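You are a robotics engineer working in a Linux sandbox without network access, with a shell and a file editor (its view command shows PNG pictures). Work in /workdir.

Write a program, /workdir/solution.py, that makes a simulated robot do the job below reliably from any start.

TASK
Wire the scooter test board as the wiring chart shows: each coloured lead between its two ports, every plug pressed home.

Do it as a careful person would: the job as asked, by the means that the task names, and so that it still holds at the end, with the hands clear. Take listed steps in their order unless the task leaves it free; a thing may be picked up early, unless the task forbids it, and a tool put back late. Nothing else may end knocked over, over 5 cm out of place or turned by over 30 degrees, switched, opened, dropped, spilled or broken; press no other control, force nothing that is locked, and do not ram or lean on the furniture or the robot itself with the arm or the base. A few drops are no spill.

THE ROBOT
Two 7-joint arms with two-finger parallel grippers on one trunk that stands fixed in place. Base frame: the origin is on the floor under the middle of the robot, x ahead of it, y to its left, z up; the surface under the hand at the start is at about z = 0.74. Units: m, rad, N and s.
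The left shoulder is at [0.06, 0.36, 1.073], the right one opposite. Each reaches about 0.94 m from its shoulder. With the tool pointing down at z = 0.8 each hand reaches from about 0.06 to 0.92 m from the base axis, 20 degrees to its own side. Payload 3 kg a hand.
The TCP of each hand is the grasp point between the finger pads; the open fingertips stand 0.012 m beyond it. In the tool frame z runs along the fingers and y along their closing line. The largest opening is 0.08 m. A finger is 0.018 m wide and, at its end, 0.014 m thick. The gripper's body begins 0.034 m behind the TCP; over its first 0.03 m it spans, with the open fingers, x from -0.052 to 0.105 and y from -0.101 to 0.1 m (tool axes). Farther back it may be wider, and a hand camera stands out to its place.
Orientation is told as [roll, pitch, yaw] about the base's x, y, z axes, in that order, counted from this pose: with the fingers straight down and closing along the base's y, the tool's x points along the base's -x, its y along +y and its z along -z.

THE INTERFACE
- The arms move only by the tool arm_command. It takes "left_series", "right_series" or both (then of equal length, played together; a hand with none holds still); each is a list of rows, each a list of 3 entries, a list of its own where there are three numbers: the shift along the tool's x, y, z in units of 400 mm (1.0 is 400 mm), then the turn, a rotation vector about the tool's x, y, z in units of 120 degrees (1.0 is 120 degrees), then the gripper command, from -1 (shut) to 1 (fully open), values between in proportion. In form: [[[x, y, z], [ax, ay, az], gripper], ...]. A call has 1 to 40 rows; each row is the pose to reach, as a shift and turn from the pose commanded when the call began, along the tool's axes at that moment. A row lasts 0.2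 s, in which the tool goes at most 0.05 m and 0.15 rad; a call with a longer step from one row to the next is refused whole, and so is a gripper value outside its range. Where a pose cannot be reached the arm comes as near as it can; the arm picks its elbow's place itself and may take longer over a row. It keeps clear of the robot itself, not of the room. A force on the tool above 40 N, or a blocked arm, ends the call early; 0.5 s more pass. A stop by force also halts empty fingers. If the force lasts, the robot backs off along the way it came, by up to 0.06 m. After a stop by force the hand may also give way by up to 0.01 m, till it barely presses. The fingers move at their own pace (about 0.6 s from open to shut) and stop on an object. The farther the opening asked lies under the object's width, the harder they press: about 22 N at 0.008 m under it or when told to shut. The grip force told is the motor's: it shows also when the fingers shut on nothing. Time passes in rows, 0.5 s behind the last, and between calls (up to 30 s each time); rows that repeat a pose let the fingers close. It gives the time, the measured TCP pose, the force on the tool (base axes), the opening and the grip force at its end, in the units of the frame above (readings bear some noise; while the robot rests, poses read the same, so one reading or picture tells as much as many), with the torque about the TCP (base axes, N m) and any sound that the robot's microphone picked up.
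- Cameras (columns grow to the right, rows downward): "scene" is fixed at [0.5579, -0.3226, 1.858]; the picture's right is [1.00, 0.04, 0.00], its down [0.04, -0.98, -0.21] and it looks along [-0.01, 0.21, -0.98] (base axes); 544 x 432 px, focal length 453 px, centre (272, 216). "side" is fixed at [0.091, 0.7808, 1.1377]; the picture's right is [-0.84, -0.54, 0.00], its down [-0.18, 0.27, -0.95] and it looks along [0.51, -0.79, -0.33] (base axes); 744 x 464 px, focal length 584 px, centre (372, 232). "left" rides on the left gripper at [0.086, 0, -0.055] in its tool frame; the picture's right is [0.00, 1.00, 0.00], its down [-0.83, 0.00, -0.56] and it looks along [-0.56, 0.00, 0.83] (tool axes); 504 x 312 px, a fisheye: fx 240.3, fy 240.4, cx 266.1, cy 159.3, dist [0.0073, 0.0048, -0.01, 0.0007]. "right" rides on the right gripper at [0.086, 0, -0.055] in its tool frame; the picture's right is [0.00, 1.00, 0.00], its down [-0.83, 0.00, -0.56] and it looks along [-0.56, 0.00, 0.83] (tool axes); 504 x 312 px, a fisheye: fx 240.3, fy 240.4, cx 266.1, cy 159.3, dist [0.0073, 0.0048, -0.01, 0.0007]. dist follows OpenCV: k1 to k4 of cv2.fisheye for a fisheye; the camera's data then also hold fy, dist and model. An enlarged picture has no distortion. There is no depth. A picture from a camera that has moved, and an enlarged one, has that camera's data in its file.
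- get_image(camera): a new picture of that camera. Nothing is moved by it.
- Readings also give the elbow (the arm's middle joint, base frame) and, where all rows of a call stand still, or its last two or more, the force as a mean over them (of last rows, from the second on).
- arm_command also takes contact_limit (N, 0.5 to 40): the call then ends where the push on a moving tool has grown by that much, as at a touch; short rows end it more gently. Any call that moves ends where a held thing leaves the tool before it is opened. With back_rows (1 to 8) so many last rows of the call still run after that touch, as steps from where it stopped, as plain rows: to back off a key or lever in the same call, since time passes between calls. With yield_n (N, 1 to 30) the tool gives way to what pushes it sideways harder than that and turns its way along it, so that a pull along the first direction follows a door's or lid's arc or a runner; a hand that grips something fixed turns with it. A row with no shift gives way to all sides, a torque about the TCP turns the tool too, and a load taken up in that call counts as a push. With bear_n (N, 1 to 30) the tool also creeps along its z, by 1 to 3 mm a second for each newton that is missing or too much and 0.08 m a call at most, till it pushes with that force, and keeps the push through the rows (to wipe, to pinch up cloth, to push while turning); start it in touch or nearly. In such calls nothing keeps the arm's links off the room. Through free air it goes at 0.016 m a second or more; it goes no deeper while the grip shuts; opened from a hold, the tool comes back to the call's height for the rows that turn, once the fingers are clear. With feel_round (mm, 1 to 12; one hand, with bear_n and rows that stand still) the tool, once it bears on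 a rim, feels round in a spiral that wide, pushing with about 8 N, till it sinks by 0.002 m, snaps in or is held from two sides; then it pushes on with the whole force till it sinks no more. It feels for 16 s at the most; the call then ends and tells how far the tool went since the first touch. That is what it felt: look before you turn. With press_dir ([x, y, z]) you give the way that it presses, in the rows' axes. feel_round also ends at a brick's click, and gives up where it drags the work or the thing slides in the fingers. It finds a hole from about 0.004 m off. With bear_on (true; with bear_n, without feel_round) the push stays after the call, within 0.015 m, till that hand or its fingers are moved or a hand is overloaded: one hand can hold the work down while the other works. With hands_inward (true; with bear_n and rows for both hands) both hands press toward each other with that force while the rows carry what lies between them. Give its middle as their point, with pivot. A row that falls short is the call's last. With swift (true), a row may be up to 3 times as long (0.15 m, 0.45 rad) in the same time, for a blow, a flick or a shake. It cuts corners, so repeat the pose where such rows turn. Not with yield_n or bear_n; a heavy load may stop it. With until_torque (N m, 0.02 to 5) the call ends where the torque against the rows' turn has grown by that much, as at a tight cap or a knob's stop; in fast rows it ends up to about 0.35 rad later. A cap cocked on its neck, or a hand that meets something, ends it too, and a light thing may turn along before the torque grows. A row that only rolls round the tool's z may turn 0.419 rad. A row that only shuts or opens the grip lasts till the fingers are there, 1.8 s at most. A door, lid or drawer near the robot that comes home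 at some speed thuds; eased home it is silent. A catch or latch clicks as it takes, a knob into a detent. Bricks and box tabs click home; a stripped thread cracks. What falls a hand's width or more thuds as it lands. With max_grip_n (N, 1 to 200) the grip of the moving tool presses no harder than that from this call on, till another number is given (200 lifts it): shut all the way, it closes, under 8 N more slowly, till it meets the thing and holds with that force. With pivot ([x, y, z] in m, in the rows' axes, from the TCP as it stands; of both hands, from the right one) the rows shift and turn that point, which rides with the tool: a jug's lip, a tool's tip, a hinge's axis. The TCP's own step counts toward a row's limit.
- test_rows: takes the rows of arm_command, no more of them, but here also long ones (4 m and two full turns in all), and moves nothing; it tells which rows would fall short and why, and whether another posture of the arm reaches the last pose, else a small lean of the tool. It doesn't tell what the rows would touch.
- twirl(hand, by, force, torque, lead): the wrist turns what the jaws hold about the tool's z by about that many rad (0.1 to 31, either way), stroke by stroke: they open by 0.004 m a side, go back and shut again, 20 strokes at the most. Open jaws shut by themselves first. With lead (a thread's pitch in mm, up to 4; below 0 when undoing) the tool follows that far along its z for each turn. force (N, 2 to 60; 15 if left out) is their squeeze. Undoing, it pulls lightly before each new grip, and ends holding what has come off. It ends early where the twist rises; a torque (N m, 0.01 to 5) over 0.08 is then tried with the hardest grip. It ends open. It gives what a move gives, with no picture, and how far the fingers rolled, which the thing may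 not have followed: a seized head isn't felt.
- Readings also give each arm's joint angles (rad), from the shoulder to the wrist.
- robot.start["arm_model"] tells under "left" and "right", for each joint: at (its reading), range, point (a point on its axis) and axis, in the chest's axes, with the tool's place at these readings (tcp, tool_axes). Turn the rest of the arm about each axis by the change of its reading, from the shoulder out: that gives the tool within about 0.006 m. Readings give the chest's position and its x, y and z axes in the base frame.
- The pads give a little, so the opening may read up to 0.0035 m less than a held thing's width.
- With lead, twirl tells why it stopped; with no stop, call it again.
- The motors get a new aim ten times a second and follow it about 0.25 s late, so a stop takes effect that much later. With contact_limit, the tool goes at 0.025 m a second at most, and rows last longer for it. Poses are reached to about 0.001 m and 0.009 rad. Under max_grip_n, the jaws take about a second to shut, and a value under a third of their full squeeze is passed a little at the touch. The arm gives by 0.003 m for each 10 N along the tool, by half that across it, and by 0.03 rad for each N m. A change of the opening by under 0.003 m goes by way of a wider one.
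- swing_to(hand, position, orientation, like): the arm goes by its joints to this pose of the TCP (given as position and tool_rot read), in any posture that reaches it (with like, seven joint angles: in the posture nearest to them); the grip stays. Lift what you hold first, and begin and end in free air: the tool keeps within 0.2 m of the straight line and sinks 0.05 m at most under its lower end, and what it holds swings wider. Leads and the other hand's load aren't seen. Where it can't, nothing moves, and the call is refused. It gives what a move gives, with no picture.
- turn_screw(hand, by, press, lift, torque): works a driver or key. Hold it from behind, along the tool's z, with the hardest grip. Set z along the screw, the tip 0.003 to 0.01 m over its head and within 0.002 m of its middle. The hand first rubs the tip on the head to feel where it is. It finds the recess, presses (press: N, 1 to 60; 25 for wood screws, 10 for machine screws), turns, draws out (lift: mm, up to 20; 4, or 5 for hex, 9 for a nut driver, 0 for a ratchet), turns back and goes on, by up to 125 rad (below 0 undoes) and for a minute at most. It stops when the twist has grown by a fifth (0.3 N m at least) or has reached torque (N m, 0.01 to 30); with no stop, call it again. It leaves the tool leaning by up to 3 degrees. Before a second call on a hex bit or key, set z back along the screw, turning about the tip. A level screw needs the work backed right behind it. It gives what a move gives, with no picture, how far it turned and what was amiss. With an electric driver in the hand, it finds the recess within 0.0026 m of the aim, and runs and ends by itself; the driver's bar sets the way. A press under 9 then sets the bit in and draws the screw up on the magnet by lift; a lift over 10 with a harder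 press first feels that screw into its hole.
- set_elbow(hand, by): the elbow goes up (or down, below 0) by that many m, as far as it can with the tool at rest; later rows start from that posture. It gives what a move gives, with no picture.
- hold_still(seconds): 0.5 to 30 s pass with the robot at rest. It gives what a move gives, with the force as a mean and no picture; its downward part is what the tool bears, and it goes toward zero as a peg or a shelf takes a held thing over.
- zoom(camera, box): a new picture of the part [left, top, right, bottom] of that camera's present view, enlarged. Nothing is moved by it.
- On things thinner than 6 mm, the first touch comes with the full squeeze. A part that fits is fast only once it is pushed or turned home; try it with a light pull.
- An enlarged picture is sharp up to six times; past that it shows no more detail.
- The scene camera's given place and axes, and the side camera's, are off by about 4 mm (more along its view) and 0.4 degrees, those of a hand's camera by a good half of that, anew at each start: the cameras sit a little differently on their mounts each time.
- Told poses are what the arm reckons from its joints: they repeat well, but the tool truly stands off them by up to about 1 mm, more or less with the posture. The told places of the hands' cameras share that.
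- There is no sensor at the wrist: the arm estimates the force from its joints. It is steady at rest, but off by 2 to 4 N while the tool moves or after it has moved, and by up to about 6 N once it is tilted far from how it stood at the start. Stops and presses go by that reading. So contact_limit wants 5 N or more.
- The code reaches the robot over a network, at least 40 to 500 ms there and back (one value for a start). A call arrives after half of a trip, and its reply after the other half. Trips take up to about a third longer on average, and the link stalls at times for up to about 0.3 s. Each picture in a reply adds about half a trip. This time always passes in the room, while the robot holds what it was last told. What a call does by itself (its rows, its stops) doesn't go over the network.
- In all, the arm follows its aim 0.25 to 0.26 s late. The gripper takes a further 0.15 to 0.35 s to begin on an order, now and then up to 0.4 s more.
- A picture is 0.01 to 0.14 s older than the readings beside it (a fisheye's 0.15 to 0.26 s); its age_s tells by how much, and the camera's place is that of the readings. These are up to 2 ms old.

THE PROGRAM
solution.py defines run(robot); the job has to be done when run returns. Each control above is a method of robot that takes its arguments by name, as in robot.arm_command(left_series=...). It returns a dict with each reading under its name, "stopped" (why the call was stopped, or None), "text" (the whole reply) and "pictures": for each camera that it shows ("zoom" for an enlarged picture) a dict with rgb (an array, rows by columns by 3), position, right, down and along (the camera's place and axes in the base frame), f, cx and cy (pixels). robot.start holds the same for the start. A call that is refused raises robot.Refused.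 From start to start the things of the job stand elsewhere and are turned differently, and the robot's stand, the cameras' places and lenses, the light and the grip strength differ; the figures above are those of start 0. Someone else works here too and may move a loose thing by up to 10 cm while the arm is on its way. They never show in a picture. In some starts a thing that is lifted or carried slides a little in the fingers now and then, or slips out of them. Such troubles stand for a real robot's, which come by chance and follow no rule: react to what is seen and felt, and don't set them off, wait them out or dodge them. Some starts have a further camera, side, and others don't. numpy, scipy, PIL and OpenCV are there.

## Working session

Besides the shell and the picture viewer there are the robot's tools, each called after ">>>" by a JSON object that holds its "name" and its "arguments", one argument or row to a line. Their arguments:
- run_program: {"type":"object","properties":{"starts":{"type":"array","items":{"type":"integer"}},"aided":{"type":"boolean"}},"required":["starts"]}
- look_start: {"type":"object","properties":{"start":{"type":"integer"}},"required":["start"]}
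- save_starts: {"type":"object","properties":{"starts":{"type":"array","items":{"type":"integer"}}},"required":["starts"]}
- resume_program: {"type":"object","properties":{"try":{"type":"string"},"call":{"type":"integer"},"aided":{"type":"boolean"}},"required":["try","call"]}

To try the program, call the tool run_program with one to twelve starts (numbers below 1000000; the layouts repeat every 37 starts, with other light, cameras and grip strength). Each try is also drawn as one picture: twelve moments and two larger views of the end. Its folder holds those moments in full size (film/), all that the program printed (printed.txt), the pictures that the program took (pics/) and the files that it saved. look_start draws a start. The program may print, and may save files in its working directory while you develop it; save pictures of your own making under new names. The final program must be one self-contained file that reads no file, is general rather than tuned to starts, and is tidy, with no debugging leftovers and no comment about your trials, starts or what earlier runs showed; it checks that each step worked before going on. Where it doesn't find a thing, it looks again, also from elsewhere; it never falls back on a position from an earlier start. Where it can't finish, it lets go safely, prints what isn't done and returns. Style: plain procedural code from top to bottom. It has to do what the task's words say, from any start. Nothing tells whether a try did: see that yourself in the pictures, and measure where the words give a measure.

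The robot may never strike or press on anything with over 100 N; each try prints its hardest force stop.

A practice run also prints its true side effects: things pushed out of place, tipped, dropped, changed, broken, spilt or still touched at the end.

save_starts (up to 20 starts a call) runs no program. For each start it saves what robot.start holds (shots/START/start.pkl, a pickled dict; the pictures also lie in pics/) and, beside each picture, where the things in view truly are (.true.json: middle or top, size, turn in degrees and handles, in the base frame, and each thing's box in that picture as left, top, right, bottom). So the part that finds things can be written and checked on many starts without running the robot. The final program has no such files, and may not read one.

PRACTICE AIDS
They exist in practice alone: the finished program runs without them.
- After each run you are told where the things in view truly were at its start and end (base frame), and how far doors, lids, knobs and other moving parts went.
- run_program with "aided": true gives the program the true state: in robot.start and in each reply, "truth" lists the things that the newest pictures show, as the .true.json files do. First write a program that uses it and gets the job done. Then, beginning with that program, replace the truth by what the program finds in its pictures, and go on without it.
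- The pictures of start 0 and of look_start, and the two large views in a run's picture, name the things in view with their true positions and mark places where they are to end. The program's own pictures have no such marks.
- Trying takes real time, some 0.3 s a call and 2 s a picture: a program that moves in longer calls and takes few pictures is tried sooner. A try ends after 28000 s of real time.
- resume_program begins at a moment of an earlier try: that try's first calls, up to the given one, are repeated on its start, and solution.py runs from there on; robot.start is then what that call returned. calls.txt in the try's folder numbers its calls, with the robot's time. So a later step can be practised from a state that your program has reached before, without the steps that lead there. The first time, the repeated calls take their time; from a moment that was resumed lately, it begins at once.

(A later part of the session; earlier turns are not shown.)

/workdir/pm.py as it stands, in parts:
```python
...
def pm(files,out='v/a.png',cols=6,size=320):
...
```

```bash
cd /workdir && ls && cat build.sh && wc -l src/*.py
```

```text
ba.py
ba0.pkl
boards.pkl
build.sh
dev
gb.py
k2.py
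kin.py
last.sh
mont.py
o1.py
pics
pm.py
runs
shots
solution.py
src
start0
util.py
v
#!/bin/bash
# build.sh 'ONLY=...;SNAP=1' parts...
cd /workdir; o="$1"; shift
(for p in "$@"; do cat src/$p.py; done; cat src/z_debug.py; echo "ONLY=None;SNAP=0;$o") > solution.py; python3 -c "import solution"
  229 src/a_base.py
  100 src/b_board.py
   34 src/c_truth.py
  239 src/d_flow.py
   25 src/z_debug.py
  627 total
```

```bash
cd /workdir && cat src/a_base.py src/b_board.py
```

```text
"""Wire the scooter test board as its chart shows.

A plug lies flat and has to go in upright, so each one passes from hand to hand: one hand holds it
across its fingers, the other takes it along its fingers and presses it home. The second plug of a
lead is caught while it hangs from the first. Lengths are in m and angles in degrees.
"""
import cv2
import numpy as np
from scipy.optimize import least_squares, linear_sum_assignment
from scipy.spatial.transform import Rotation

HANDS = ('left', 'right')
OTHER = {'left': 'right', 'right': 'left'}
SIDE = {'left': 1, 'right': -1}
X, Y, Z = np.eye(3)
TOOL_DOWN = np.diag([-1.0, 1.0, -1.0])
CAMERA_AT = np.array([0.086, 0.0, -0.055])
FINGERTIP = 0.012

# The board's ports from its middle, x away from the robot: the back row, then the front row.
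PORTS = np.array([(27, y, 0) for y in (180.5, 143.5, 106.5, 69.5, 18.5, -18.5, -55.5, -92.5, -143.5, -180.5)]
                 + [(-27, y, 0) for y in (172.5, 111.5, 74.5, 25.5, -11.5, -48.5, -100.5, -137.5)]) / 1000
BOARD_HEIGHT = 0.024

# A plug's pose is its shoulder (where the pin leaves the body) and the way that the pin points.
PIN, BODY, BODY_RADIUS = 0.0095, 0.026, 0.0065

state = {}


# ---------------------------------------------------------------- geometry

def unit(v):
    return v / np.linalg.norm(v, axis=-1, keepdims=True)


def turn(axis, degrees):
    return Rotation.from_rotvec(np.radians(degrees) * np.asarray(axis)).as_matrix()


def frame(z, x):
    """Axes with the given z, and their x as near as may be to the given one."""
    z = unit(z)
    x = unit(x - z * (x @ z))
    return np.column_stack([x, np.cross(z, x), z])


def tool(hand, lean=0, twist=0):
    """Fingers leaning toward the other hand; twist 90 has the camera above them, -90 below."""
    return turn(X, -SIDE[hand] * lean) @ turn(Z, SIDE[hand] * twist) @ TOOL_DOWN


def on_board(point):
    """From the board's frame to the base frame."""
    return state['board'] + np.asarray(point) @ state['board_axes'].T


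def from_board(point):
    return (np.asarray(point) - state['board']) @ state['board_axes']


# ---------------------------------------------------------------- motion

def pose(hand):
    reply = state['reply']
    return (np.array(reply[hand + '_position']),
            Rotation.from_euler('xyz', reply[hand + '_tool_rot']).as_matrix() @ TOOL_DOWN)


def width(hand):
    return state['reply'][hand + '_width']


def to_numbers(hand, position, axes):
    """A pose as position, lean and twist, with the twist inside the wrist's range."""
    lean = np.cross(-Z, axes[:, 2])
    lean *= np.arctan2(np.linalg.norm(lean), -axes[2, 2]) / (np.linalg.norm(lean) + 1e-12)
    twist = Rotation.from_matrix(Rotation.from_rotvec(-lean).as_matrix() @ axes @ TOOL_DOWN).as_rotvec()[2]
    if twist * SIDE[hand] > np.radians(140):
        twist -= 2 * np.pi * SIDE[hand]
    return np.r_[position, lean[:2], twist]


def to_poses(numbers):
    zero = np.zeros(len(numbers))
    lean = Rotation.from_rotvec(np.c_[numbers[:, 3:5], zero])
    return numbers[:, :3], lean * Rotation.from_rotvec(np.c_[zero, zero, numbers[:, 5]]) * Rotation.from_matrix(TOOL_DOWN)


def rows_for(hand, positions, rotations):
    position, axes = pose(hand)
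    shifts = (positions - position) @ axes / 0.4
    turns = (Rotation.from_matrix(axes.T) * rotations).as_rotvec() / np.radians(120)
    grip = float(np.clip(state['opening'][hand] / 0.04 - 1, -1, 1))
    return [[s.tolist(), t.tolist(), grip] for s, t in zip(shifts, turns)]


def plan(ways, pace):
    """Poses, a row apart and easing in and out, along each hand's list of waypoints."""
    knots = {h: np.array([to_numbers(h, *p) for p in [pose(h)] + way]) for h, way in ways.items()}

    def sample(hand, share):
        at = np.linspace(0, 1, len(knots[hand]))
        return to_poses(np.column_stack([np.interp(share, at, column) for column in knots[hand].T]))

    share = np.linspace(0, 1, 121)
    steps = np.full(120, 1e-6)
    for hand in ways:
        positions, rotations = sample(hand, share)
        steps = np.maximum(steps, np.linalg.norm(np.diff(positions, axis=0), axis=1) / 0.045)
        steps = np.maximum(steps, (rotations[:-1].inv() * rotations[1:]).magnitude() / 0.135)
    length = np.r_[0, np.cumsum(steps)] / pace
    count = int(np.ceil(length[-1] + 1.5)) if length[-1] > 0.3 else 1
    speed = np.minimum(1, np.minimum(np.arange(count) + 1, count - np.arange(count)) / 2.5)
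    share = np.interp(np.cumsum(speed) / speed.sum() * length[-1], length, share)
    return {hand: sample(hand, share) for hand in ways}


def command(**arguments):
    reply = state['reply'] = state['robot'].arm_command(**arguments)
    log_call(arguments, reply)  #D
    if 'pop' in str(reply.get('heard')):
        state['popped'] = True
    return reply


def move(ways, pace=1.0, **options):
    """Take the hands through their waypoints together. Raises RuntimeError if they are stopped."""
    path = plan(ways, pace)
    count = len(next(iter(path.values()))[0])
    for first in range(0, count, 40):
        part = slice(first, first + 40)
        reply = command(**{h + '_series': rows_for(h, p[part], r[part]) for h, (p, r) in path.items()}, **options)
        if reply['stopped']:
            raise RuntimeError('a move was stopped: ' + str(reply['stopped']))


def go(hand, position, axes=None, pace=1.0, **options):
    move({hand: [(position, pose(hand)[1] if axes is None else axes)]}, pace, **options)


def go_exactly(hand, position, axes, pace=1.0):
    """Go there, and take out what is left of the error."""
    for _ in range(3):
        go(hand, position, axes, pace)
        now, now_axes = pose(hand)
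        if np.linalg.norm(now - position) < 0.0008 and np.abs(now_axes - axes).max() < 0.015:
            return
    if np.linalg.norm(now - position) > 0.003:
        raise RuntimeError(f'the {hand} hand does not reach its aim')


def push(hand, position, force):
    """Go straight and slowly toward the position until the hand meets that force."""
    start, axes = pose(hand)
    count = int(np.linalg.norm(position - start) / 0.003) + 1
    rows = rows_for(hand, np.linspace(start, position, count + 1)[1:], Rotation.from_matrix([axes] * count))
    return command(**{hand + '_series': rows + rows[-1:]}, contact_limit=force)


def set_fingers(hand, opening):
    state['opening'][hand] = opening
    row = [[0, 0, 0], [0, 0, 0], float(np.clip(opening / 0.04 - 1, -1, 1))]
    command(**{hand + '_series': [row, row]})


# ---------------------------------------------------------------- cameras

def project(picture, points):
    d = (np.asarray(points) - picture['position']) @ picture['axes']
    x, y, z = d[..., 0], d[..., 1], d[..., 2]
    if picture.get('model') == 'fisheye':
        radius = np.hypot(x, y) + 1e-12
        angle = np.arctan2(radius, z)
        scale = angle * np.polyval(np.r_[picture['dist'][::-1], 1], angle ** 2) / radius
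    else:
        scale = 1 / np.maximum(z, 1e-3)
    return np.stack([picture['cx'] + picture['f'] * x * scale, picture['cy'] + picture['f'] * y * scale], -1)


def sight(picture, pixels):
    """The directions in which the pixels of an enlarged picture look."""
    flat = (np.asarray(pixels, float) - [picture['cx'], picture['cy']]) / picture['f']
    return unit(np.concatenate([flat, np.ones_like(flat[..., :1])], -1) @ picture['axes'].T)


def on_level(picture, pixels, height):
    rays = sight(picture, pixels)
    return picture['position'] + rays * (height - picture['position'][2]) / rays[..., 2:]


def remount(picture, error):
    """The picture with its camera shifted, turned and scaled by the seven numbers of its mounting error."""
    axes = np.column_stack([picture['right'], picture['down'], picture['along']])
    return dict(picture, position=picture['position'] + axes @ error[:3], f=picture['f'] * (1 + error[6]),
                axes=axes @ Rotation.from_rotvec(error[3:6]).as_matrix())


def sample_at(image, pixels):
    pixels = pixels.astype(np.float32)
    return cv2.remap(image, pixels[..., 0], pixels[..., 1], cv2.INTER_LINEAR, borderMode=cv2.BORDER_REPLICATE)


def grid(corner, along_rows, along_columns, rows, columns):
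    return corner + np.arange(rows)[:, None, None] * along_rows + np.arange(columns)[None, :, None] * along_columns


def enlarge(hand, box):
    reply = state['robot'].zoom(camera=hand, box=[int(v) for v in box])
    picture = dict(remount(reply['pictures']['zoom'], state['mount'][hand]), hand=hand)
    log_picture(picture, reply)  #D
    return picture


def look_at(hand, point, size):
    """An enlarged picture from the hand's camera, about `size` wide at the point."""
    lens = state['lens'][hand]
    position, axes = pose(hand)
    camera = dict(lens, position=position + axes @ CAMERA_AT, axes=axes @ lens['axes'])
    height, breadth = lens['rgb'].shape[:2]
    half = np.clip(size / 2 * lens['f'] / np.linalg.norm(point - camera['position']), 36, height / 2 - 1)
    column, row = np.clip(project(camera, point), half, [breadth - half, height - half])
    return enlarge(hand, [column - half, row - half, column + half, row + half])


def viewpoint(hand, point, axes, distance):
    """The pose with these axes from which the hand's camera has the point in its middle."""
    return point - axes @ (state['lens'][hand]['axes'][:, 2] * distance + CAMERA_AT), axes


# ---------------------------------------------------------------- the board and its chart

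def search_board(picture):
    """Match the pattern of dark sockets in a picture: score (1 at best), middle and yaw."""
    step, corner = 0.002, np.array([0.3, -0.5, 0.74 + BOARD_HEIGHT])
    view = sample_at(picture['rgb'], project(picture, grid(corner, X * step, Y * step, 300, 500)))
    grey = cv2.GaussianBlur(np.log(view.mean(2, dtype=np.float32) + 8), (0, 0), 1.5)
    ring = [np.roll(grey, (round(6.5 * np.sin(a)), round(6.5 * np.cos(a))), (0, 1)) for a in np.arange(8) * np.pi / 4]
    dark = np.clip(2 * (np.min(ring, 0) - grey), 0, 1)
    best = (0, corner, 0)
    for yaw in np.arange(-20, 20, 0.5):
        offsets = np.round(PORTS @ turn(Z, yaw).T / step).astype(int)
        score = sum(np.roll(dark, (-x, -y), (0, 1)) for x, y, _ in offsets) / len(PORTS)
        if score.max() > best[0]:
            row, column = np.unravel_index(score.argmax(), score.shape)
            best = (score.max(), corner + step * np.array([row, column, 0]), yaw)
    return best


def find_board():
    pictures = [remount(p, np.zeros(7)) for p in state['robot'].start['pictures'].values()]
    for hand, y in (('left', 0.1), ('right', -0.1), ('left', 0.3), ('right', -0.3), (None, 0)):
        score, middle, yaw = max((search_board(p) for p in pictures), key=lambda found: found[0])
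        if score > 0.7:
            state['board'], state['board_axes'] = middle, turn(Z, yaw)
            return
        if hand:
            move({h: [(np.array([0.4, y if h == hand else SIDE[h] * 0.33, 1.1]), TOOL_DOWN)] for h in HANDS})
            pictures = [remount(state['robot'].get_image(camera=hand)['pictures'][hand], np.zeros(7))]
    raise RuntimeError('the board is not to be seen')


def find_sockets(picture):
    """Pixels of the middles of the empty sockets in a picture, by port."""
    step, found = 0.0004, {}
    corner = on_board([-0.06, -0.21, 0])
    along, across = state['board_axes'].T[:2] * step
    grey = sample_at(picture['rgb'], project(picture, grid(corner, along, across, 300, 1050))).mean(2, dtype=np.float32)
    dark = grey < 0.62 * cv2.morphologyEx(grey, cv2.MORPH_CLOSE, np.ones((61, 61)))
    for outline in cv2.findContours(dark.astype(np.uint8), cv2.RETR_LIST, cv2.CHAIN_APPROX_NONE)[0]:
        if len(outline) < 60:
            continue
        (column, row), (a, b), _ = cv2.fitEllipse(outline)
        if not 0.013 < a * step <= b * step < 0.019 or len(outline) > 3.1 * b:
            continue
        middle = corner + row * along + column * across
        misses = np.linalg.norm(on_board(PORTS) - middle, axis=1)
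        if abs(cv2.contourArea(outline) / (np.pi * a * b / 4) - 1) < 0.03 and misses.min() < 0.016:
            found[int(misses.argmin())] = project(picture, middle)
    return found


def feel_board(hand):
    """The board's height, by a touch of the shut fingers between the rows of ports."""
    spot = on_board([0, SIDE[hand] * 0.05, FINGERTIP])
    state['opening'][hand] = 0.004
    go(hand, spot + Z * 0.012, TOOL_DOWN, 0.7)
    reply = push(hand, spot - Z * 0.012, 6)
    if not reply['stopped']:
        raise RuntimeError('the board is not felt where it was seen')
    height = pose(hand)[0][2] - FINGERTIP
    log('felt', hand, height, reply[hand + '_force'])  #D
    go(hand, spot + Z * 0.06)
    state['opening'][hand] = 0.08
    return height


def calibrate():
    """Fit the board's pose and the mounting of both hand cameras to views of the sockets."""
    views, heights = [], []
    for hand in HANDS:
        for twist, pitch, distance, y in ((0, 30, 0.27, 0), (-70, 5, 0.24, 0.03), (0, 5, 0.16, 0.08),
                                          (65, 17, 0.24, 0.03), (0, 0, 0.125, 0.02)):
            axes = tool(hand, 0, twist) @ turn(Y, pitch)
            move({hand: [viewpoint(hand, on_board([0, SIDE[hand] * y, 0]), axes, distance)],
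                  OTHER[hand]: [rest_pose(OTHER[hand])]})
            picture = look_at(hand, on_board([0, SIDE[hand] * y, 0]), 1.25 * distance)
            views.append((picture, find_sockets(picture)))
        heights.append(feel_board(hand))
        go(hand, *rest_pose(hand))
    if any(sum(len(found) >= 4 for p, found in views if p['hand'] == hand) < 3 for hand in HANDS):
        raise RuntimeError('too few sockets are to be seen')

    def misfit(v):
        ports = v[:3] + PORTS @ turn(Z, v[3]).T
        parts = [v[4:] / np.tile([0.003] * 3 + [0.005] * 3 + [0.004], 2), (v[2] - np.array(heights)) / 0.00005]
        for picture, found in views:
            if found:
                camera = remount(picture, v[4 + 7 * HANDS.index(picture['hand']):])
                parts.append((on_level(camera, list(found.values()), v[2]) - ports[list(found)])[:, :2].ravel() / 0.0004)
        return np.concatenate(parts)

    DATA['cal'] = ([(p['index'], f) for p, f in views], heights)  #D
    yaw = np.degrees(Rotation.from_matrix(state['board_axes']).as_rotvec()[2])
    fit = least_squares(misfit, np.r_[state['board'], yaw, np.zeros(14)], x_scale='jac', loss='soft_l1', f_scale=2).x
    state['board'], state['board_axes'] = fit[:3], turn(Z, fit[3])
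    state['mount'] = {'left': fit[4:11], 'right': fit[11:]}
    log('calibrated', fit[:4], fit[4:11], fit[11:], [len(f) for _, f in views], np.abs(misfit(fit)[16:]).mean() * 0.4)  #D
```

```bash
cd /workdir && cat src/c_truth.py src/d_flow.py src/z_debug.py
```

```text
def read_chart():
    hand = 'right'
    go(hand, on_board([0.03, -0.01, 0.235]), state['board_axes'] @ turn(Y, -31) @ TOOL_DOWN)
    state['tag'] = 'chart'
    enlarge(hand, [116, 10, 416, 310])
    go(hand, *rest_pose(hand))
    return dict(yellow=(0, 10), white=(1, 11), brown=(2, 4), blue=(3, 5), orange=(7, 8), black=(6, 17), red=(12, 13), purple=(14, 16), green=(15, 9))


def true_plugs(colour, truth, guess):
    ends = [np.array(t['corners']) for t in truth if t['name'] == colour + ' patch lead']
    out = []
    for t in truth:
        if t['name'] == colour + ' plug' and ends:
            c = np.array(t['centre'])
            e = ends[0][np.abs(np.linalg.norm(ends[0] - c, axis=1) - 0.0215).argmin()]
            d = unit(c - e)
            if abs(np.linalg.norm(c - e) - 0.0215) > 0.002 or abs(np.degrees(np.arccos(abs(d[2]))) - t['tilt']) > 6:
                d = guess[1]
            out.append((c + d * 0.013, d))
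    return out


def see_plug(colour, pictures, guess, tag):
    found = [q for p in pictures for q in true_plugs(colour, p['truth'], guess)]
    DATA['fits'].append(dict(tag=tag, colour=colour, pics=[p['index'] for p in pictures], guess=guess))
    if not found:
        raise RuntimeError('no plug in truth ' + str([t['name'] for p in pictures for t in p['truth']]))
    q = min(found, key=lambda q: np.linalg.norm(q[0] - guess[0]))
    DATA['fits'][-1]['true'] = q
    log('plug', tag, colour, q, 'off guess', q[0] - guess[0], np.degrees(np.arccos(min(1, q[1] @ guess[1]))).round())
    return q


# ---------------------------------------------------------------- handling the leads

CROSS_ANGLE = 14       # how far a plug held across the fingers points its cable away from the hand
PRESENT_LEAN = 48


def rest_pose(hand):
    return np.array([state['board'][0] - 0.2, SIDE[hand] * 0.34, 1.1]), TOOL_DOWN


def held_plug(hand):
    """Where the plug in this hand is, by its last measured place in the fingers."""
    position, axes = pose(hand)
    shoulder, direction = state['in_hand'][hand]
    return position + axes @ shoulder, axes @ direction


def note_plug(hand, shoulder, direction):
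    position, axes = pose(hand)
    state['in_hand'][hand] = ((shoulder - position) @ axes * [1, 0, 1], unit(direction @ axes * [1, 0, 1]))
    log('in hand', hand, state['in_hand'][hand])  #D


def close_on(hand, kind, plug=None):
    set_fingers(hand, 0)
    low, high = (0.0015, 0.0055) if kind == 'cable' else (0.0095, 0.0145)
    if not low < width(hand) < high:
        raise RuntimeError(f'the {hand} hand closed to {width(hand):.4f} m, which is not a {kind} hold')
    state['hold'][hand] = kind
    if plug:
        note_plug(hand, *plug)


def let_go(hand, opening):
    state['hold'][hand] = None
    set_fingers(hand, opening)


def cross_grasp(plug, approach, depth):
    """The pose that holds a plug's front end across the fingers, its pin toward the camera."""
    shoulder, direction = plug
    axes = frame(approach - direction * (approach @ direction), direction) @ turn(Y, -CROSS_ANGLE)
    return shoulder - axes[:, 2] * depth, axes


def pick_up(colour):
    hand = 'left' if colour in ('orange', 'yellow', 'purple', 'brown', 'black') else 'right'
    s = SIDE[hand]
    state['opening'][hand] = 0.08
    area = on_board([0.0, s * 0.35, -0.02])
    move({hand: [viewpoint(hand, area, turn(Y, 15) @ TOOL_DOWN, 0.32)], OTHER[hand]: [rest_pose(OTHER[hand])]})
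    picture = look_at(hand, area, 0.42)
    plug = see_plug(colour, [picture], (on_board([-0.1, s * 0.35, -0.02]), -X), 'table')
    if from_board(plug[0])[1] < -0.41 or plug[1][0] > -0.5:
        raise RuntimeError('skip')
    position, axes = cross_grasp(plug, -Z, 0.008)
    state['opening'][hand] = 0.028
    go(hand, position + Z * 0.06, axes)
    plug = see_plug(colour, [picture, look_at(hand, plug[0] - plug[1] * 0.013, 0.09)], plug, 'table2')
    position, axes = cross_grasp(plug, -Z, 0.008)
    go(hand, position, axes, 0.6)
    close_on(hand, 'cross', plug)
    move({hand: [(position + Z * 0.08, axes), (on_board([-0.05, s * 0.25, 0.3]), axes)]})


def present_pose(hand, point):
    return point, tool(hand, PRESENT_LEAN, -90)


def along_grasp(giver, plug, back):
    """The pose that has a presented plug along the fingers, with the TCP that far behind its shoulder."""
    shoulder, direction = plug
    return shoulder - direction * back, frame(direction, -pose(giver)[1][:, 2])


def hand_over(colour, giver, place):
    """The other hand takes the giver's plug from behind, along its fingers."""
    taker = OTHER[giver]
    s = SIDE[taker]
    state['opening'][taker] = 0.04
    move({giver: [present_pose(giver, place)], taker: [(place + [0, s * 0.17, 0.14], tool(taker, 55, 90))]})
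    position, axes = along_grasp(giver, held_plug(giver), 0.06)
    move({taker: [(position + axes @ [0.02, 0, -0.03], axes), (position, axes)]})
    guess = held_plug(giver)
    middle = guess[0] - guess[1] * 0.01
    plug = see_plug(colour, [look_at(h, middle, 0.07) for h in (giver, taker)], guess, 'cross')
    note_plug(giver, *plug)
    plug = held_plug(giver)
    shoulder, direction = state['in_hand'][giver]
    covered = (shoulder[0] + 0.009) / direction[0]
    go_exactly(taker, *along_grasp(giver, plug, max(0.023, covered + 0.016)), 0.5)
    close_on(taker, 'along', plug)
    let_go(giver, 0.03)
    position, axes = pose(giver)
    go(giver, position - axes[:, 2] * 0.09)


def catch(colour, holder):
    """Let the lead hang from one hand, and take the hanging plug across the fingers of the other."""
    catcher = OTHER[holder]
    s = SIDE[holder]
    top = np.array([state['board'][0] - 0.01, s * 0.02, state['board'][2] + 0.48])
    guess = (top + [0, s * 0.05, -0.27], -Z)
    state['opening'][catcher] = 0.05
    move({holder: [(top, tool(holder, 55, 90))],
          catcher: [viewpoint(catcher, guess[0], tool(catcher, 50, -90), 0.28)]}, 0.8)
    first = look_at(catcher, guess[0], 0.22)
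    plug = see_plug(colour, [first], guess, 'hang')
    position, axes = cross_grasp(plug, Y * s, 0.004)
    go(catcher, position - axes[:, 2] * 0.06, axes)
    plug = see_plug(colour, [first, look_at(catcher, plug[0] - plug[1] * 0.013, 0.09)], plug, 'hang2')
    go_exactly(catcher, *cross_grasp(plug, Y * s, 0.004), 0.6)
    plug = see_plug(colour, [look_at(catcher, plug[0] - plug[1] * 0.013, 0.07)], plug, 'hang3')
    close_on(catcher, 'cross', plug)


def beside(hand, port):
    return on_board(PORTS[port] + [0, SIDE[hand] * 0.16, 0.14])


def insert(colour, hand, port):
    """Press the plug that is held along the fingers home in the port."""
    helper = OTHER[hand]
    socket = on_board(PORTS[port])
    above = (socket + Z * 0.09, TOOL_DOWN)
    aside = present_pose(helper, beside(helper, port))
    if state['hold'][helper]:
        middle = (pose(helper)[0] + aside[0]) / 2 + Z * 0.02
        move({hand: [(middle + [0, SIDE[hand] * 0.15, 0.12], tool(hand, 25, 40)), above],
              helper: [(middle, tool(helper, 65, -90)), aside]}, 0.8)
    else:
        move({hand: [(pose(hand)[0] + Z * 0.01, pose(hand)[1]), above], helper: [(aside[0] + Z * 0.04, aside[1]), aside]}, 0.8)
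    guess = held_plug(hand)
    plug = see_plug(colour, [look_at(h, guess[0] - guess[1] * 0.008, 0.07) for h in (hand, helper)], guess, 'along')
    note_plug(hand, *plug)
    shoulder, direction = state['in_hand'][hand]
    axes = TOOL_DOWN
    home = socket - axes @ shoulder
    go_exactly(hand, home + Z * (PIN + 0.006), axes, 0.6)
    state['tag'] = 'socket'  #D
    look_at(hand, socket, 0.06)
    reply = push(hand, home - Z * 0.009, 25)
    log('insert', port, pose(hand)[0] - home, reply[hand + '_force'], 'snap' in reply['text'])  #D
    state['tag'] = 'pressed'  #D
    look_at(hand, socket, 0.06)  #D
    if 'snap' not in str(reply.get('heard')):
        go(hand, home + Z * 0.03, axes)
        raise RuntimeError('no snap')
    state['seated'][port] = colour
    let_go(hand, 0.022)
    move({hand: [(home + Z * 0.05, axes), (home + [-0.01, SIDE[hand] * 0.05, 0.15], axes)]})


def unplug(hand, port):
    """Take a seated plug along the fingers and draw it out."""
    socket = on_board(PORTS[port])
    state['opening'][hand] = 0.022
    move({hand: [(socket + Z * 0.2, TOOL_DOWN)], OTHER[hand]: [rest_pose(OTHER[hand])]})
    go(hand, socket + Z * 0.06, TOOL_DOWN, 0.6)
    go_exactly(hand, socket + Z * 0.025, TOOL_DOWN, 0.5)
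    close_on(hand, 'along', (socket, -Z))
    del state['seated'][port]
    go(hand, socket + Z * 0.05, TOOL_DOWN, 0.3)
    go(hand, socket + Z * 0.25, TOOL_DOWN)


def regroup():
    """After a mishap: note what the hands still hold, and draw the empty ones back."""
    for hand in HANDS:
        if state['hold'][hand] and width(hand) < (0.0015 if state['hold'][hand] == 'cable' else 0.0095):
            state['hold'][hand] = None
        if not state['hold'][hand]:
            set_fingers(hand, max(width(hand), 0.024))
            position, axes = pose(hand)
            go(hand, position - axes[:, 2] * 0.08)


def reach_to(hand, ports):
    """How far out the hand has to go for these ports; the other one needs room beside it."""
    if hand == 'left' and PORTS[list(ports), 1].min() < -0.03:
        return np.inf
    return np.linalg.norm((on_board(PORTS[list(ports)]) - [0.06, SIDE[hand] * 0.36, 0])[:, :2], axis=1).max()


def next_step(colour, ports):
    hold = state['hold']
    along, cross = (next((h for h in HANDS if hold[h] == kind), None) for kind in ('along', 'cross'))
    free = [p for p in ports if p not in state['seated']]
    log('step', colour, dict(hold), free)  #D
    if along and (cross or len(free) == 1):
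        insert(colour, along, max(free, key=lambda p: PORTS[p, 1] * SIDE[along]))
    elif along:
        catch(colour, along)
    elif cross and len(free) == 1:
        hand_over(colour, cross, pose(cross)[0])
    elif cross and reach_to(OTHER[cross], ports) <= max(0.76, reach_to(cross, ports)):
        hand_over(colour, cross, np.array([state['board'][0] - 0.01, 0, state['board'][2] + 0.36]))
    elif cross:
        catch(colour, cross)
        position, axes = pose(OTHER[cross])
        move({cross: [(position + [0, SIDE[cross] * 0.17, 0.13], tool(cross, 55, 90))]})
        let_go(cross, 0.04)
        position, axes = pose(cross)
        go(cross, position - axes[:, 2] * 0.05)
    elif len(free) == 1:
        unplug(min(HANDS, key=lambda h: reach_to(h, ports)), next(p for p in ports if p not in free))
    else:
        pick_up(colour)


def run(robot):
    start = robot.start
    state.update(robot=robot, reply=start, seated={}, in_hand={}, lens={}, popped=False,
                 hold={h: None for h in HANDS}, opening={h: 0.08 for h in HANDS}, mount={h: np.zeros(7) for h in HANDS})
    for hand in HANDS:
        lens = remount(start['pictures'][hand], np.zeros(7))
        state['lens'][hand] = dict(lens, axes=pose(hand)[1].T @ lens['axes'])
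    try:
        find_board()
        calibrate()
        wiring = read_chart()
        for colour in ONLY or ('brown', 'blue', 'orange', 'white', 'yellow', 'black', 'green', 'red', 'purple'):
            mishaps = 0
            while any(p not in state['seated'] for p in wiring[colour]) and mishaps < 3:
                try:
                    next_step(colour, wiring[colour])
                except RuntimeError as error:
                    log('MISHAP', colour, error)  #D
                    snapshot()  #D
                    mishaps += 1
                    regroup()
            if any(state['hold'].values()):
                return
            move({h: [(pose(h)[0] + Z * 0.1, pose(h)[1]), rest_pose(h)] for h in HANDS})
            snapshot()  #D
    finally:
        snapshot()  #D
        save_data()  #D


import pickle, time
np.set_printoptions(precision=4, suppress=True, linewidth=220)
DATA = dict(pics=[], fits=[], calls=[])
T0 = time.time()
def log(*a):
    print('[%d %.0fs]' % (len(DATA['calls']) + len(DATA['pics']) + state.get('snaps', 0), state['reply']['time']), *a)
def log_call(arguments, r):
    DATA['calls'].append({k: v for k, v in r.items() if k not in ('pictures', 'arm_model', 'truth')})
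    extra = [l for l in r['text'].split('\n') if l.strip() and not l.startswith(('left_', 'right_', 'time', 'chest', 'truth', 'left joints', 'right joints', 'stopped'))]
    if extra or r['stopped']:
        log('   ', r['stopped'], [e[:300] for e in extra], *[(h, r[h + '_position'], r[h + '_force'], r[h + '_width'], r[h + '_joint angles']) for h in HANDS if h + '_series' in arguments])
def log_picture(p, r):
    p['truth'] = r.get('truth', []); p['index'] = len(DATA['pics'])
    DATA['pics'].append(dict({k: v for k, v in p.items() if k != 'rgb'}, jpg=cv2.imencode('.jpg', p['rgb'], [1, 97, cv2.IMWRITE_JPEG_SAMPLING_FACTOR, cv2.IMWRITE_JPEG_SAMPLING_FACTOR_444])[1], tag=state.pop('tag', None),
                             poses={h: pose(h) for h in HANDS}, widths={h: width(h) for h in HANDS}, time=state['reply']['time'], seated=dict(state['seated'])))
def snapshot():
    if SNAP:
        state['snaps'] = state.get('snaps', 0) + 1
        state['robot'].get_image(camera='side' if 'side' in state['robot'].start['pictures'] else 'scene')
def save_data():
    DATA['state'] = {k: v for k, v in state.items() if k not in ('robot', 'reply')}
    pickle.dump(DATA, open('data.pkl', 'wb'))
    log('real time', time.time() - T0)
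```

View /workdir/start0/pics/000_scene.png

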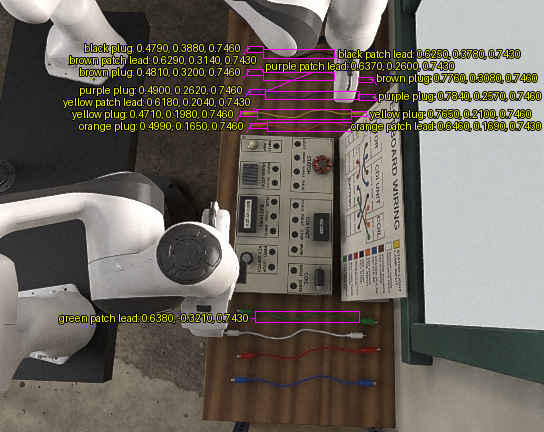

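```bash
cd /workdir && cat pm.py kin.py util.py o1.py; ls runs runs/011_start0 | head -60; du -sh runs
```

```text
import sys,glob,cv2,numpy as np
def pm(files,out='v/a.png',cols=6,size=320):
    T=[]
    for f in files:
        im=cv2.imread(f) if isinstance(f,str) else f
        h,w=im.shape[:2]; s=size/max(h,w); im=cv2.resize(im,(int(w*s),int(h*s)),interpolation=cv2.INTER_AREA); t=np.zeros((size,size,3),np.uint8); t[:im.shape[0],:im.shape[1]]=im
        if isinstance(f,str): cv2.putText(t,f.split('/')[-1][:-4],(4,14),0,0.45,(255,255,0),1)
        T.append(t)
    while len(T)%cols: T.append(T[0]*0)
    cv2.imwrite(out,np.vstack([np.hstack(T[i:i+cols]) for i in range(0,len(T),cols)]))
if __name__=='__main__':
    a=sys.argv; fs=sorted(glob.glob(glob.glob(f'runs/{a[1]}*')[0]+'/pics/*.png'),key=lambda f:int(f.split('/')[-1].split('_')[0]))
    fs=[f for f in fs if int(a[2])<=int(f.split('/')[-1].split('_')[0])<=int(a[3]) and (len(a)<7 or a[6] in f)]
    pm(fs,cols=int(a[4]) if len(a)>4 else 5,size=int(a[5]) if len(a)>5 else 380)
import pickle, numpy as np
from scipy.spatial.transform import Rotation as Rot
from scipy.optimize import least_squares
np.set_printoptions(precision=3,suppress=True,linewidth=200)
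M=pickle.load(open('shots/0/start.pkl','rb'))['arm_model']
def fk(h,q,full=False):
    m=M[h]; R=np.eye(3); t=np.zeros(3); pts=[]
    for a,p,d in zip(m['axis'],m['point'],np.array(q)-m['at']):
        pts.append(R@p+t+[0,0,1.073]); r=Rot.from_rotvec(np.array(a)*d).as_matrix(); t=t+R@(p-r@p); R=R@r
    P=R@m['tcp']+t+[0,0,1.073]; T=R@np.array(m['tool_axes']).T
    return (P,T,np.array(pts)) if full else (P,T)
def ik(h,p,R,q0):
    lo,hi=np.array(M[h]['range']).T; mid=(lo+hi)/2
    def f(q):
        P,T=fk(h,q); return np.r_[(P-p)*10,Rot.from_matrix(T@R.T).as_rotvec()*2,0.02*(q-q0),0.02*q[2]]
    s=least_squares(f,np.clip(q0,lo+1e-3,hi-1e-3),bounds=(lo,hi)); return s.x,np.linalg.norm(s.fun[:6]),np.minimum(s.x-lo,hi-s.x).min()
def frame(z,x):
    z=np.array(z,float); z/=np.linalg.norm(z); x=np.array(x,float); x-=z*(x@z); x/=np.linalg.norm(x)
    return np.column_stack([x,np.cross(z,x),z])
if __name__=='__main__':
    for X,Y in [(0.5,0.3),(0.5,0.0),(0.66,0.3),(0.66,-0.15)]:
      for az in (60,90,110):
        u=np.array([np.cos(np.radians(az)),np.sin(np.radians(az)),0]); t=np.radians(50); Z=np.array([0,0,1.])
        p=np.array([X,Y,0.92]); d=u*np.sin(t)-Z*np.cos(t); zb=-u*np.cos(t)-Z*np.sin(t)
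        print(X,Y,az)
        for n,h,R,q7 in [('B','left',frame(zb,d),-1.5),('A out','right',frame(d,zb),-1.),('A in+','right',frame(d,-zb),1.8),('A in-','right',frame(d,-zb),-3.2)]:
            q,e,m=ik(h,p,R,np.array([0.3,0.1,0,2.2,0,0.8,q7])); print('   ',n,q,round(e,3),round(m,2))
import json, cv2, numpy as np
np.set_printoptions(precision=4,suppress=True,linewidth=200)
def load(f):
    f=f[:-4] if f.endswith('.png') else f
    c=json.load(open(f+'.json'))
    for k in ('position','right','down','along','dist'):
        if k in c: c[k]=np.array(c[k],float)
    c['rgb']=cv2.imread(f+'.png')[:,:,::-1].copy()
    return c
def rays(c,uv):
    uv=np.atleast_2d(np.array(uv,float)); x=(uv[:,0]-c['cx'])/c['f']; y=(uv[:,1]-c['cy'])/c.get('fy',c['f'])
    if c.get('model')=='fisheye':
        td=np.hypot(x,y)+1e-12; th=td.copy(); k=c['dist']
        for _ in range(8): th=td/(1+k[0]*th**2+k[1]*th**4+k[2]*th**6+k[3]*th**8)
        d=np.stack([np.sin(th)*x/td,np.sin(th)*y/td,np.cos(th)],-1)
    else: d=np.stack([x,y,np.ones_like(x)],-1)
    d=d@np.array([c['right'],c['down'],c['along']]); return d/np.linalg.norm(d,axis=1,keepdims=True)
def hit(c,uv,val,ax=2):
    d=rays(c,uv); return c['position']+d*((val-c['position'][ax])/d[:,ax])[:,None]
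def proj(c,P):
    d=np.asarray(P,float)-c['position']; x,y,z=d@c['right'],d@c['down'],d@c['along']
    if c.get('model')=='fisheye':
        r=np.hypot(x,y)+1e-12; th=np.arctan2(r,z); k=c['dist']; td=th*(1+k[0]*th**2+k[1]*th**4+k[2]*th**6+k[3]*th**8)
        return np.stack([c['cx']+c['f']*td*x/r,c['cy']+c['fy']*td*y/r],-1)
    return np.stack([c['cx']+c['f']*x/z,c['cy']+c['f']*y/z],-1)
def tri(obs):
    A=np.zeros((3,3));b=np.zeros(3)
    for c,uv in obs:
        d=rays(c,uv)[0]; M=np.eye(3)-np.outer(d,d); A+=M; b+=M@c['position']
    return np.linalg.solve(A,b)
def ortho(c,o,u,v,w,h,res):
    a,b=np.meshgrid(np.arange(w)*res,np.arange(h)*res)
    P=np.array(o)+a[...,None]*np.array(u)+b[...,None]*np.array(v)
    m=proj(c,P).astype(np.float32)
    return cv2.remap(c['rgb'],m[...,0],m[...,1],cv2.INTER_LINEAR)
from util import *
import pickle,sys
B=pickle.load(open('boards.pkl','rb')); out=[]
for s in map(int,sys.argv[1:]):
    P=pickle.load(open(f'shots/{s}/start.pkl','rb'))['pictures']; b=B[s]; u=np.array([np.cos(b[3]),np.sin(b[3]),0]); v=np.array([-u[1],u[0],0])
    c=P['scene']; im=ortho(c,np.array([b[1],b[2],0.745])+0.3*u-0.15*v,-v,-u,480,520,0.001).copy()
    for y in (0.3,0.4,0.5,0.6): cv2.line(im,(int((y-0.15)*1000),0),(int((y-0.15)*1000),8),(255,255,0),2)
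    for x in (0.2,0.1,0,-0.1,-0.2): cv2.line(im,(0,int((0.3-x)*1000)),(8,int((0.3-x)*1000)),(255,255,0),2)
    cv2.putText(im,str(s),(20,30),0,1,(255,255,0),2); out.append(im[:,:,::-1])
while len(out)%4: out.append(out[0]*0)
cv2.imwrite('v/a.png',np.vstack([np.hstack(out[i:i+4]) for i in range(0,len(out),4)]))
runs:
003_start0
004_start0
005_start0
006_start0
007_start0
008_start0
009_start0
010_start0
010_start1
010_start2
011_start0
011_start1
011_start10
011_start2
011_start21
011_start27
011_start29
011_start3
011_start30
011_start33
011_start5
011_start6

runs/011_start0:
calls.txt
data.pkl
film
film.png
pics
printed.txt
solution.py
808M	runs
```

```bash
cd /workdir && cat > dd.py <<'E'
import pickle,cv2,numpy as np,glob
np.set_printoptions(precision=4,suppress=True,linewidth=200)
def load(run):
    D=pickle.load(open(f'runs/{run}/data.pkl','rb'))
    return D
def pic(D,i):
    p=D['pics'][i]
    if 'rgb' not in p: p['rgb']=cv2.imdecode(p['jpg'],1)
    return p
E
python3 -c "
from dd import *
from pm import pm
D=load('011_start0')
print(len(D['pics']))
ims=[]
for f in D['fits'][:16]:
    print(f['tag'],f['colour'],f['pics'])
for i in range(10,40):
    p=pic(D,i); im=p['rgb'][:,:,::-1].copy(); cv2.putText(im,str(i),(10,40),0,1.4,(255,255,0),3); ims.append(im)
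print(p['rgb'].shape,p['f'],p.keys())
pm(ims,cols=6,size=320)
"
```

```text
101
table brown [11]
table2 brown [11, 12]
table brown [13]
table2 brown [13, 14]
table brown [15]
table2 brown [15, 16]
cross brown [17, 18]
hang brown [19]
hang2 brown [19, 20]
hang3 brown [21]
along brown [22, 23]
cross brown [26, 27]
along brown [28, 29]
table blue [32]
table blue [33]
table blue [34]
(504, 504, 3) 574.2592920064897 dict_keys(['position', 'right', 'down', 'along', 'f', 'cx', 'cy', 'age_s', 'axes', 'hand', 'truth', 'index', 'jpg', 'tag', 'poses', 'widths', 'time', 'seated', 'rgb'])
```

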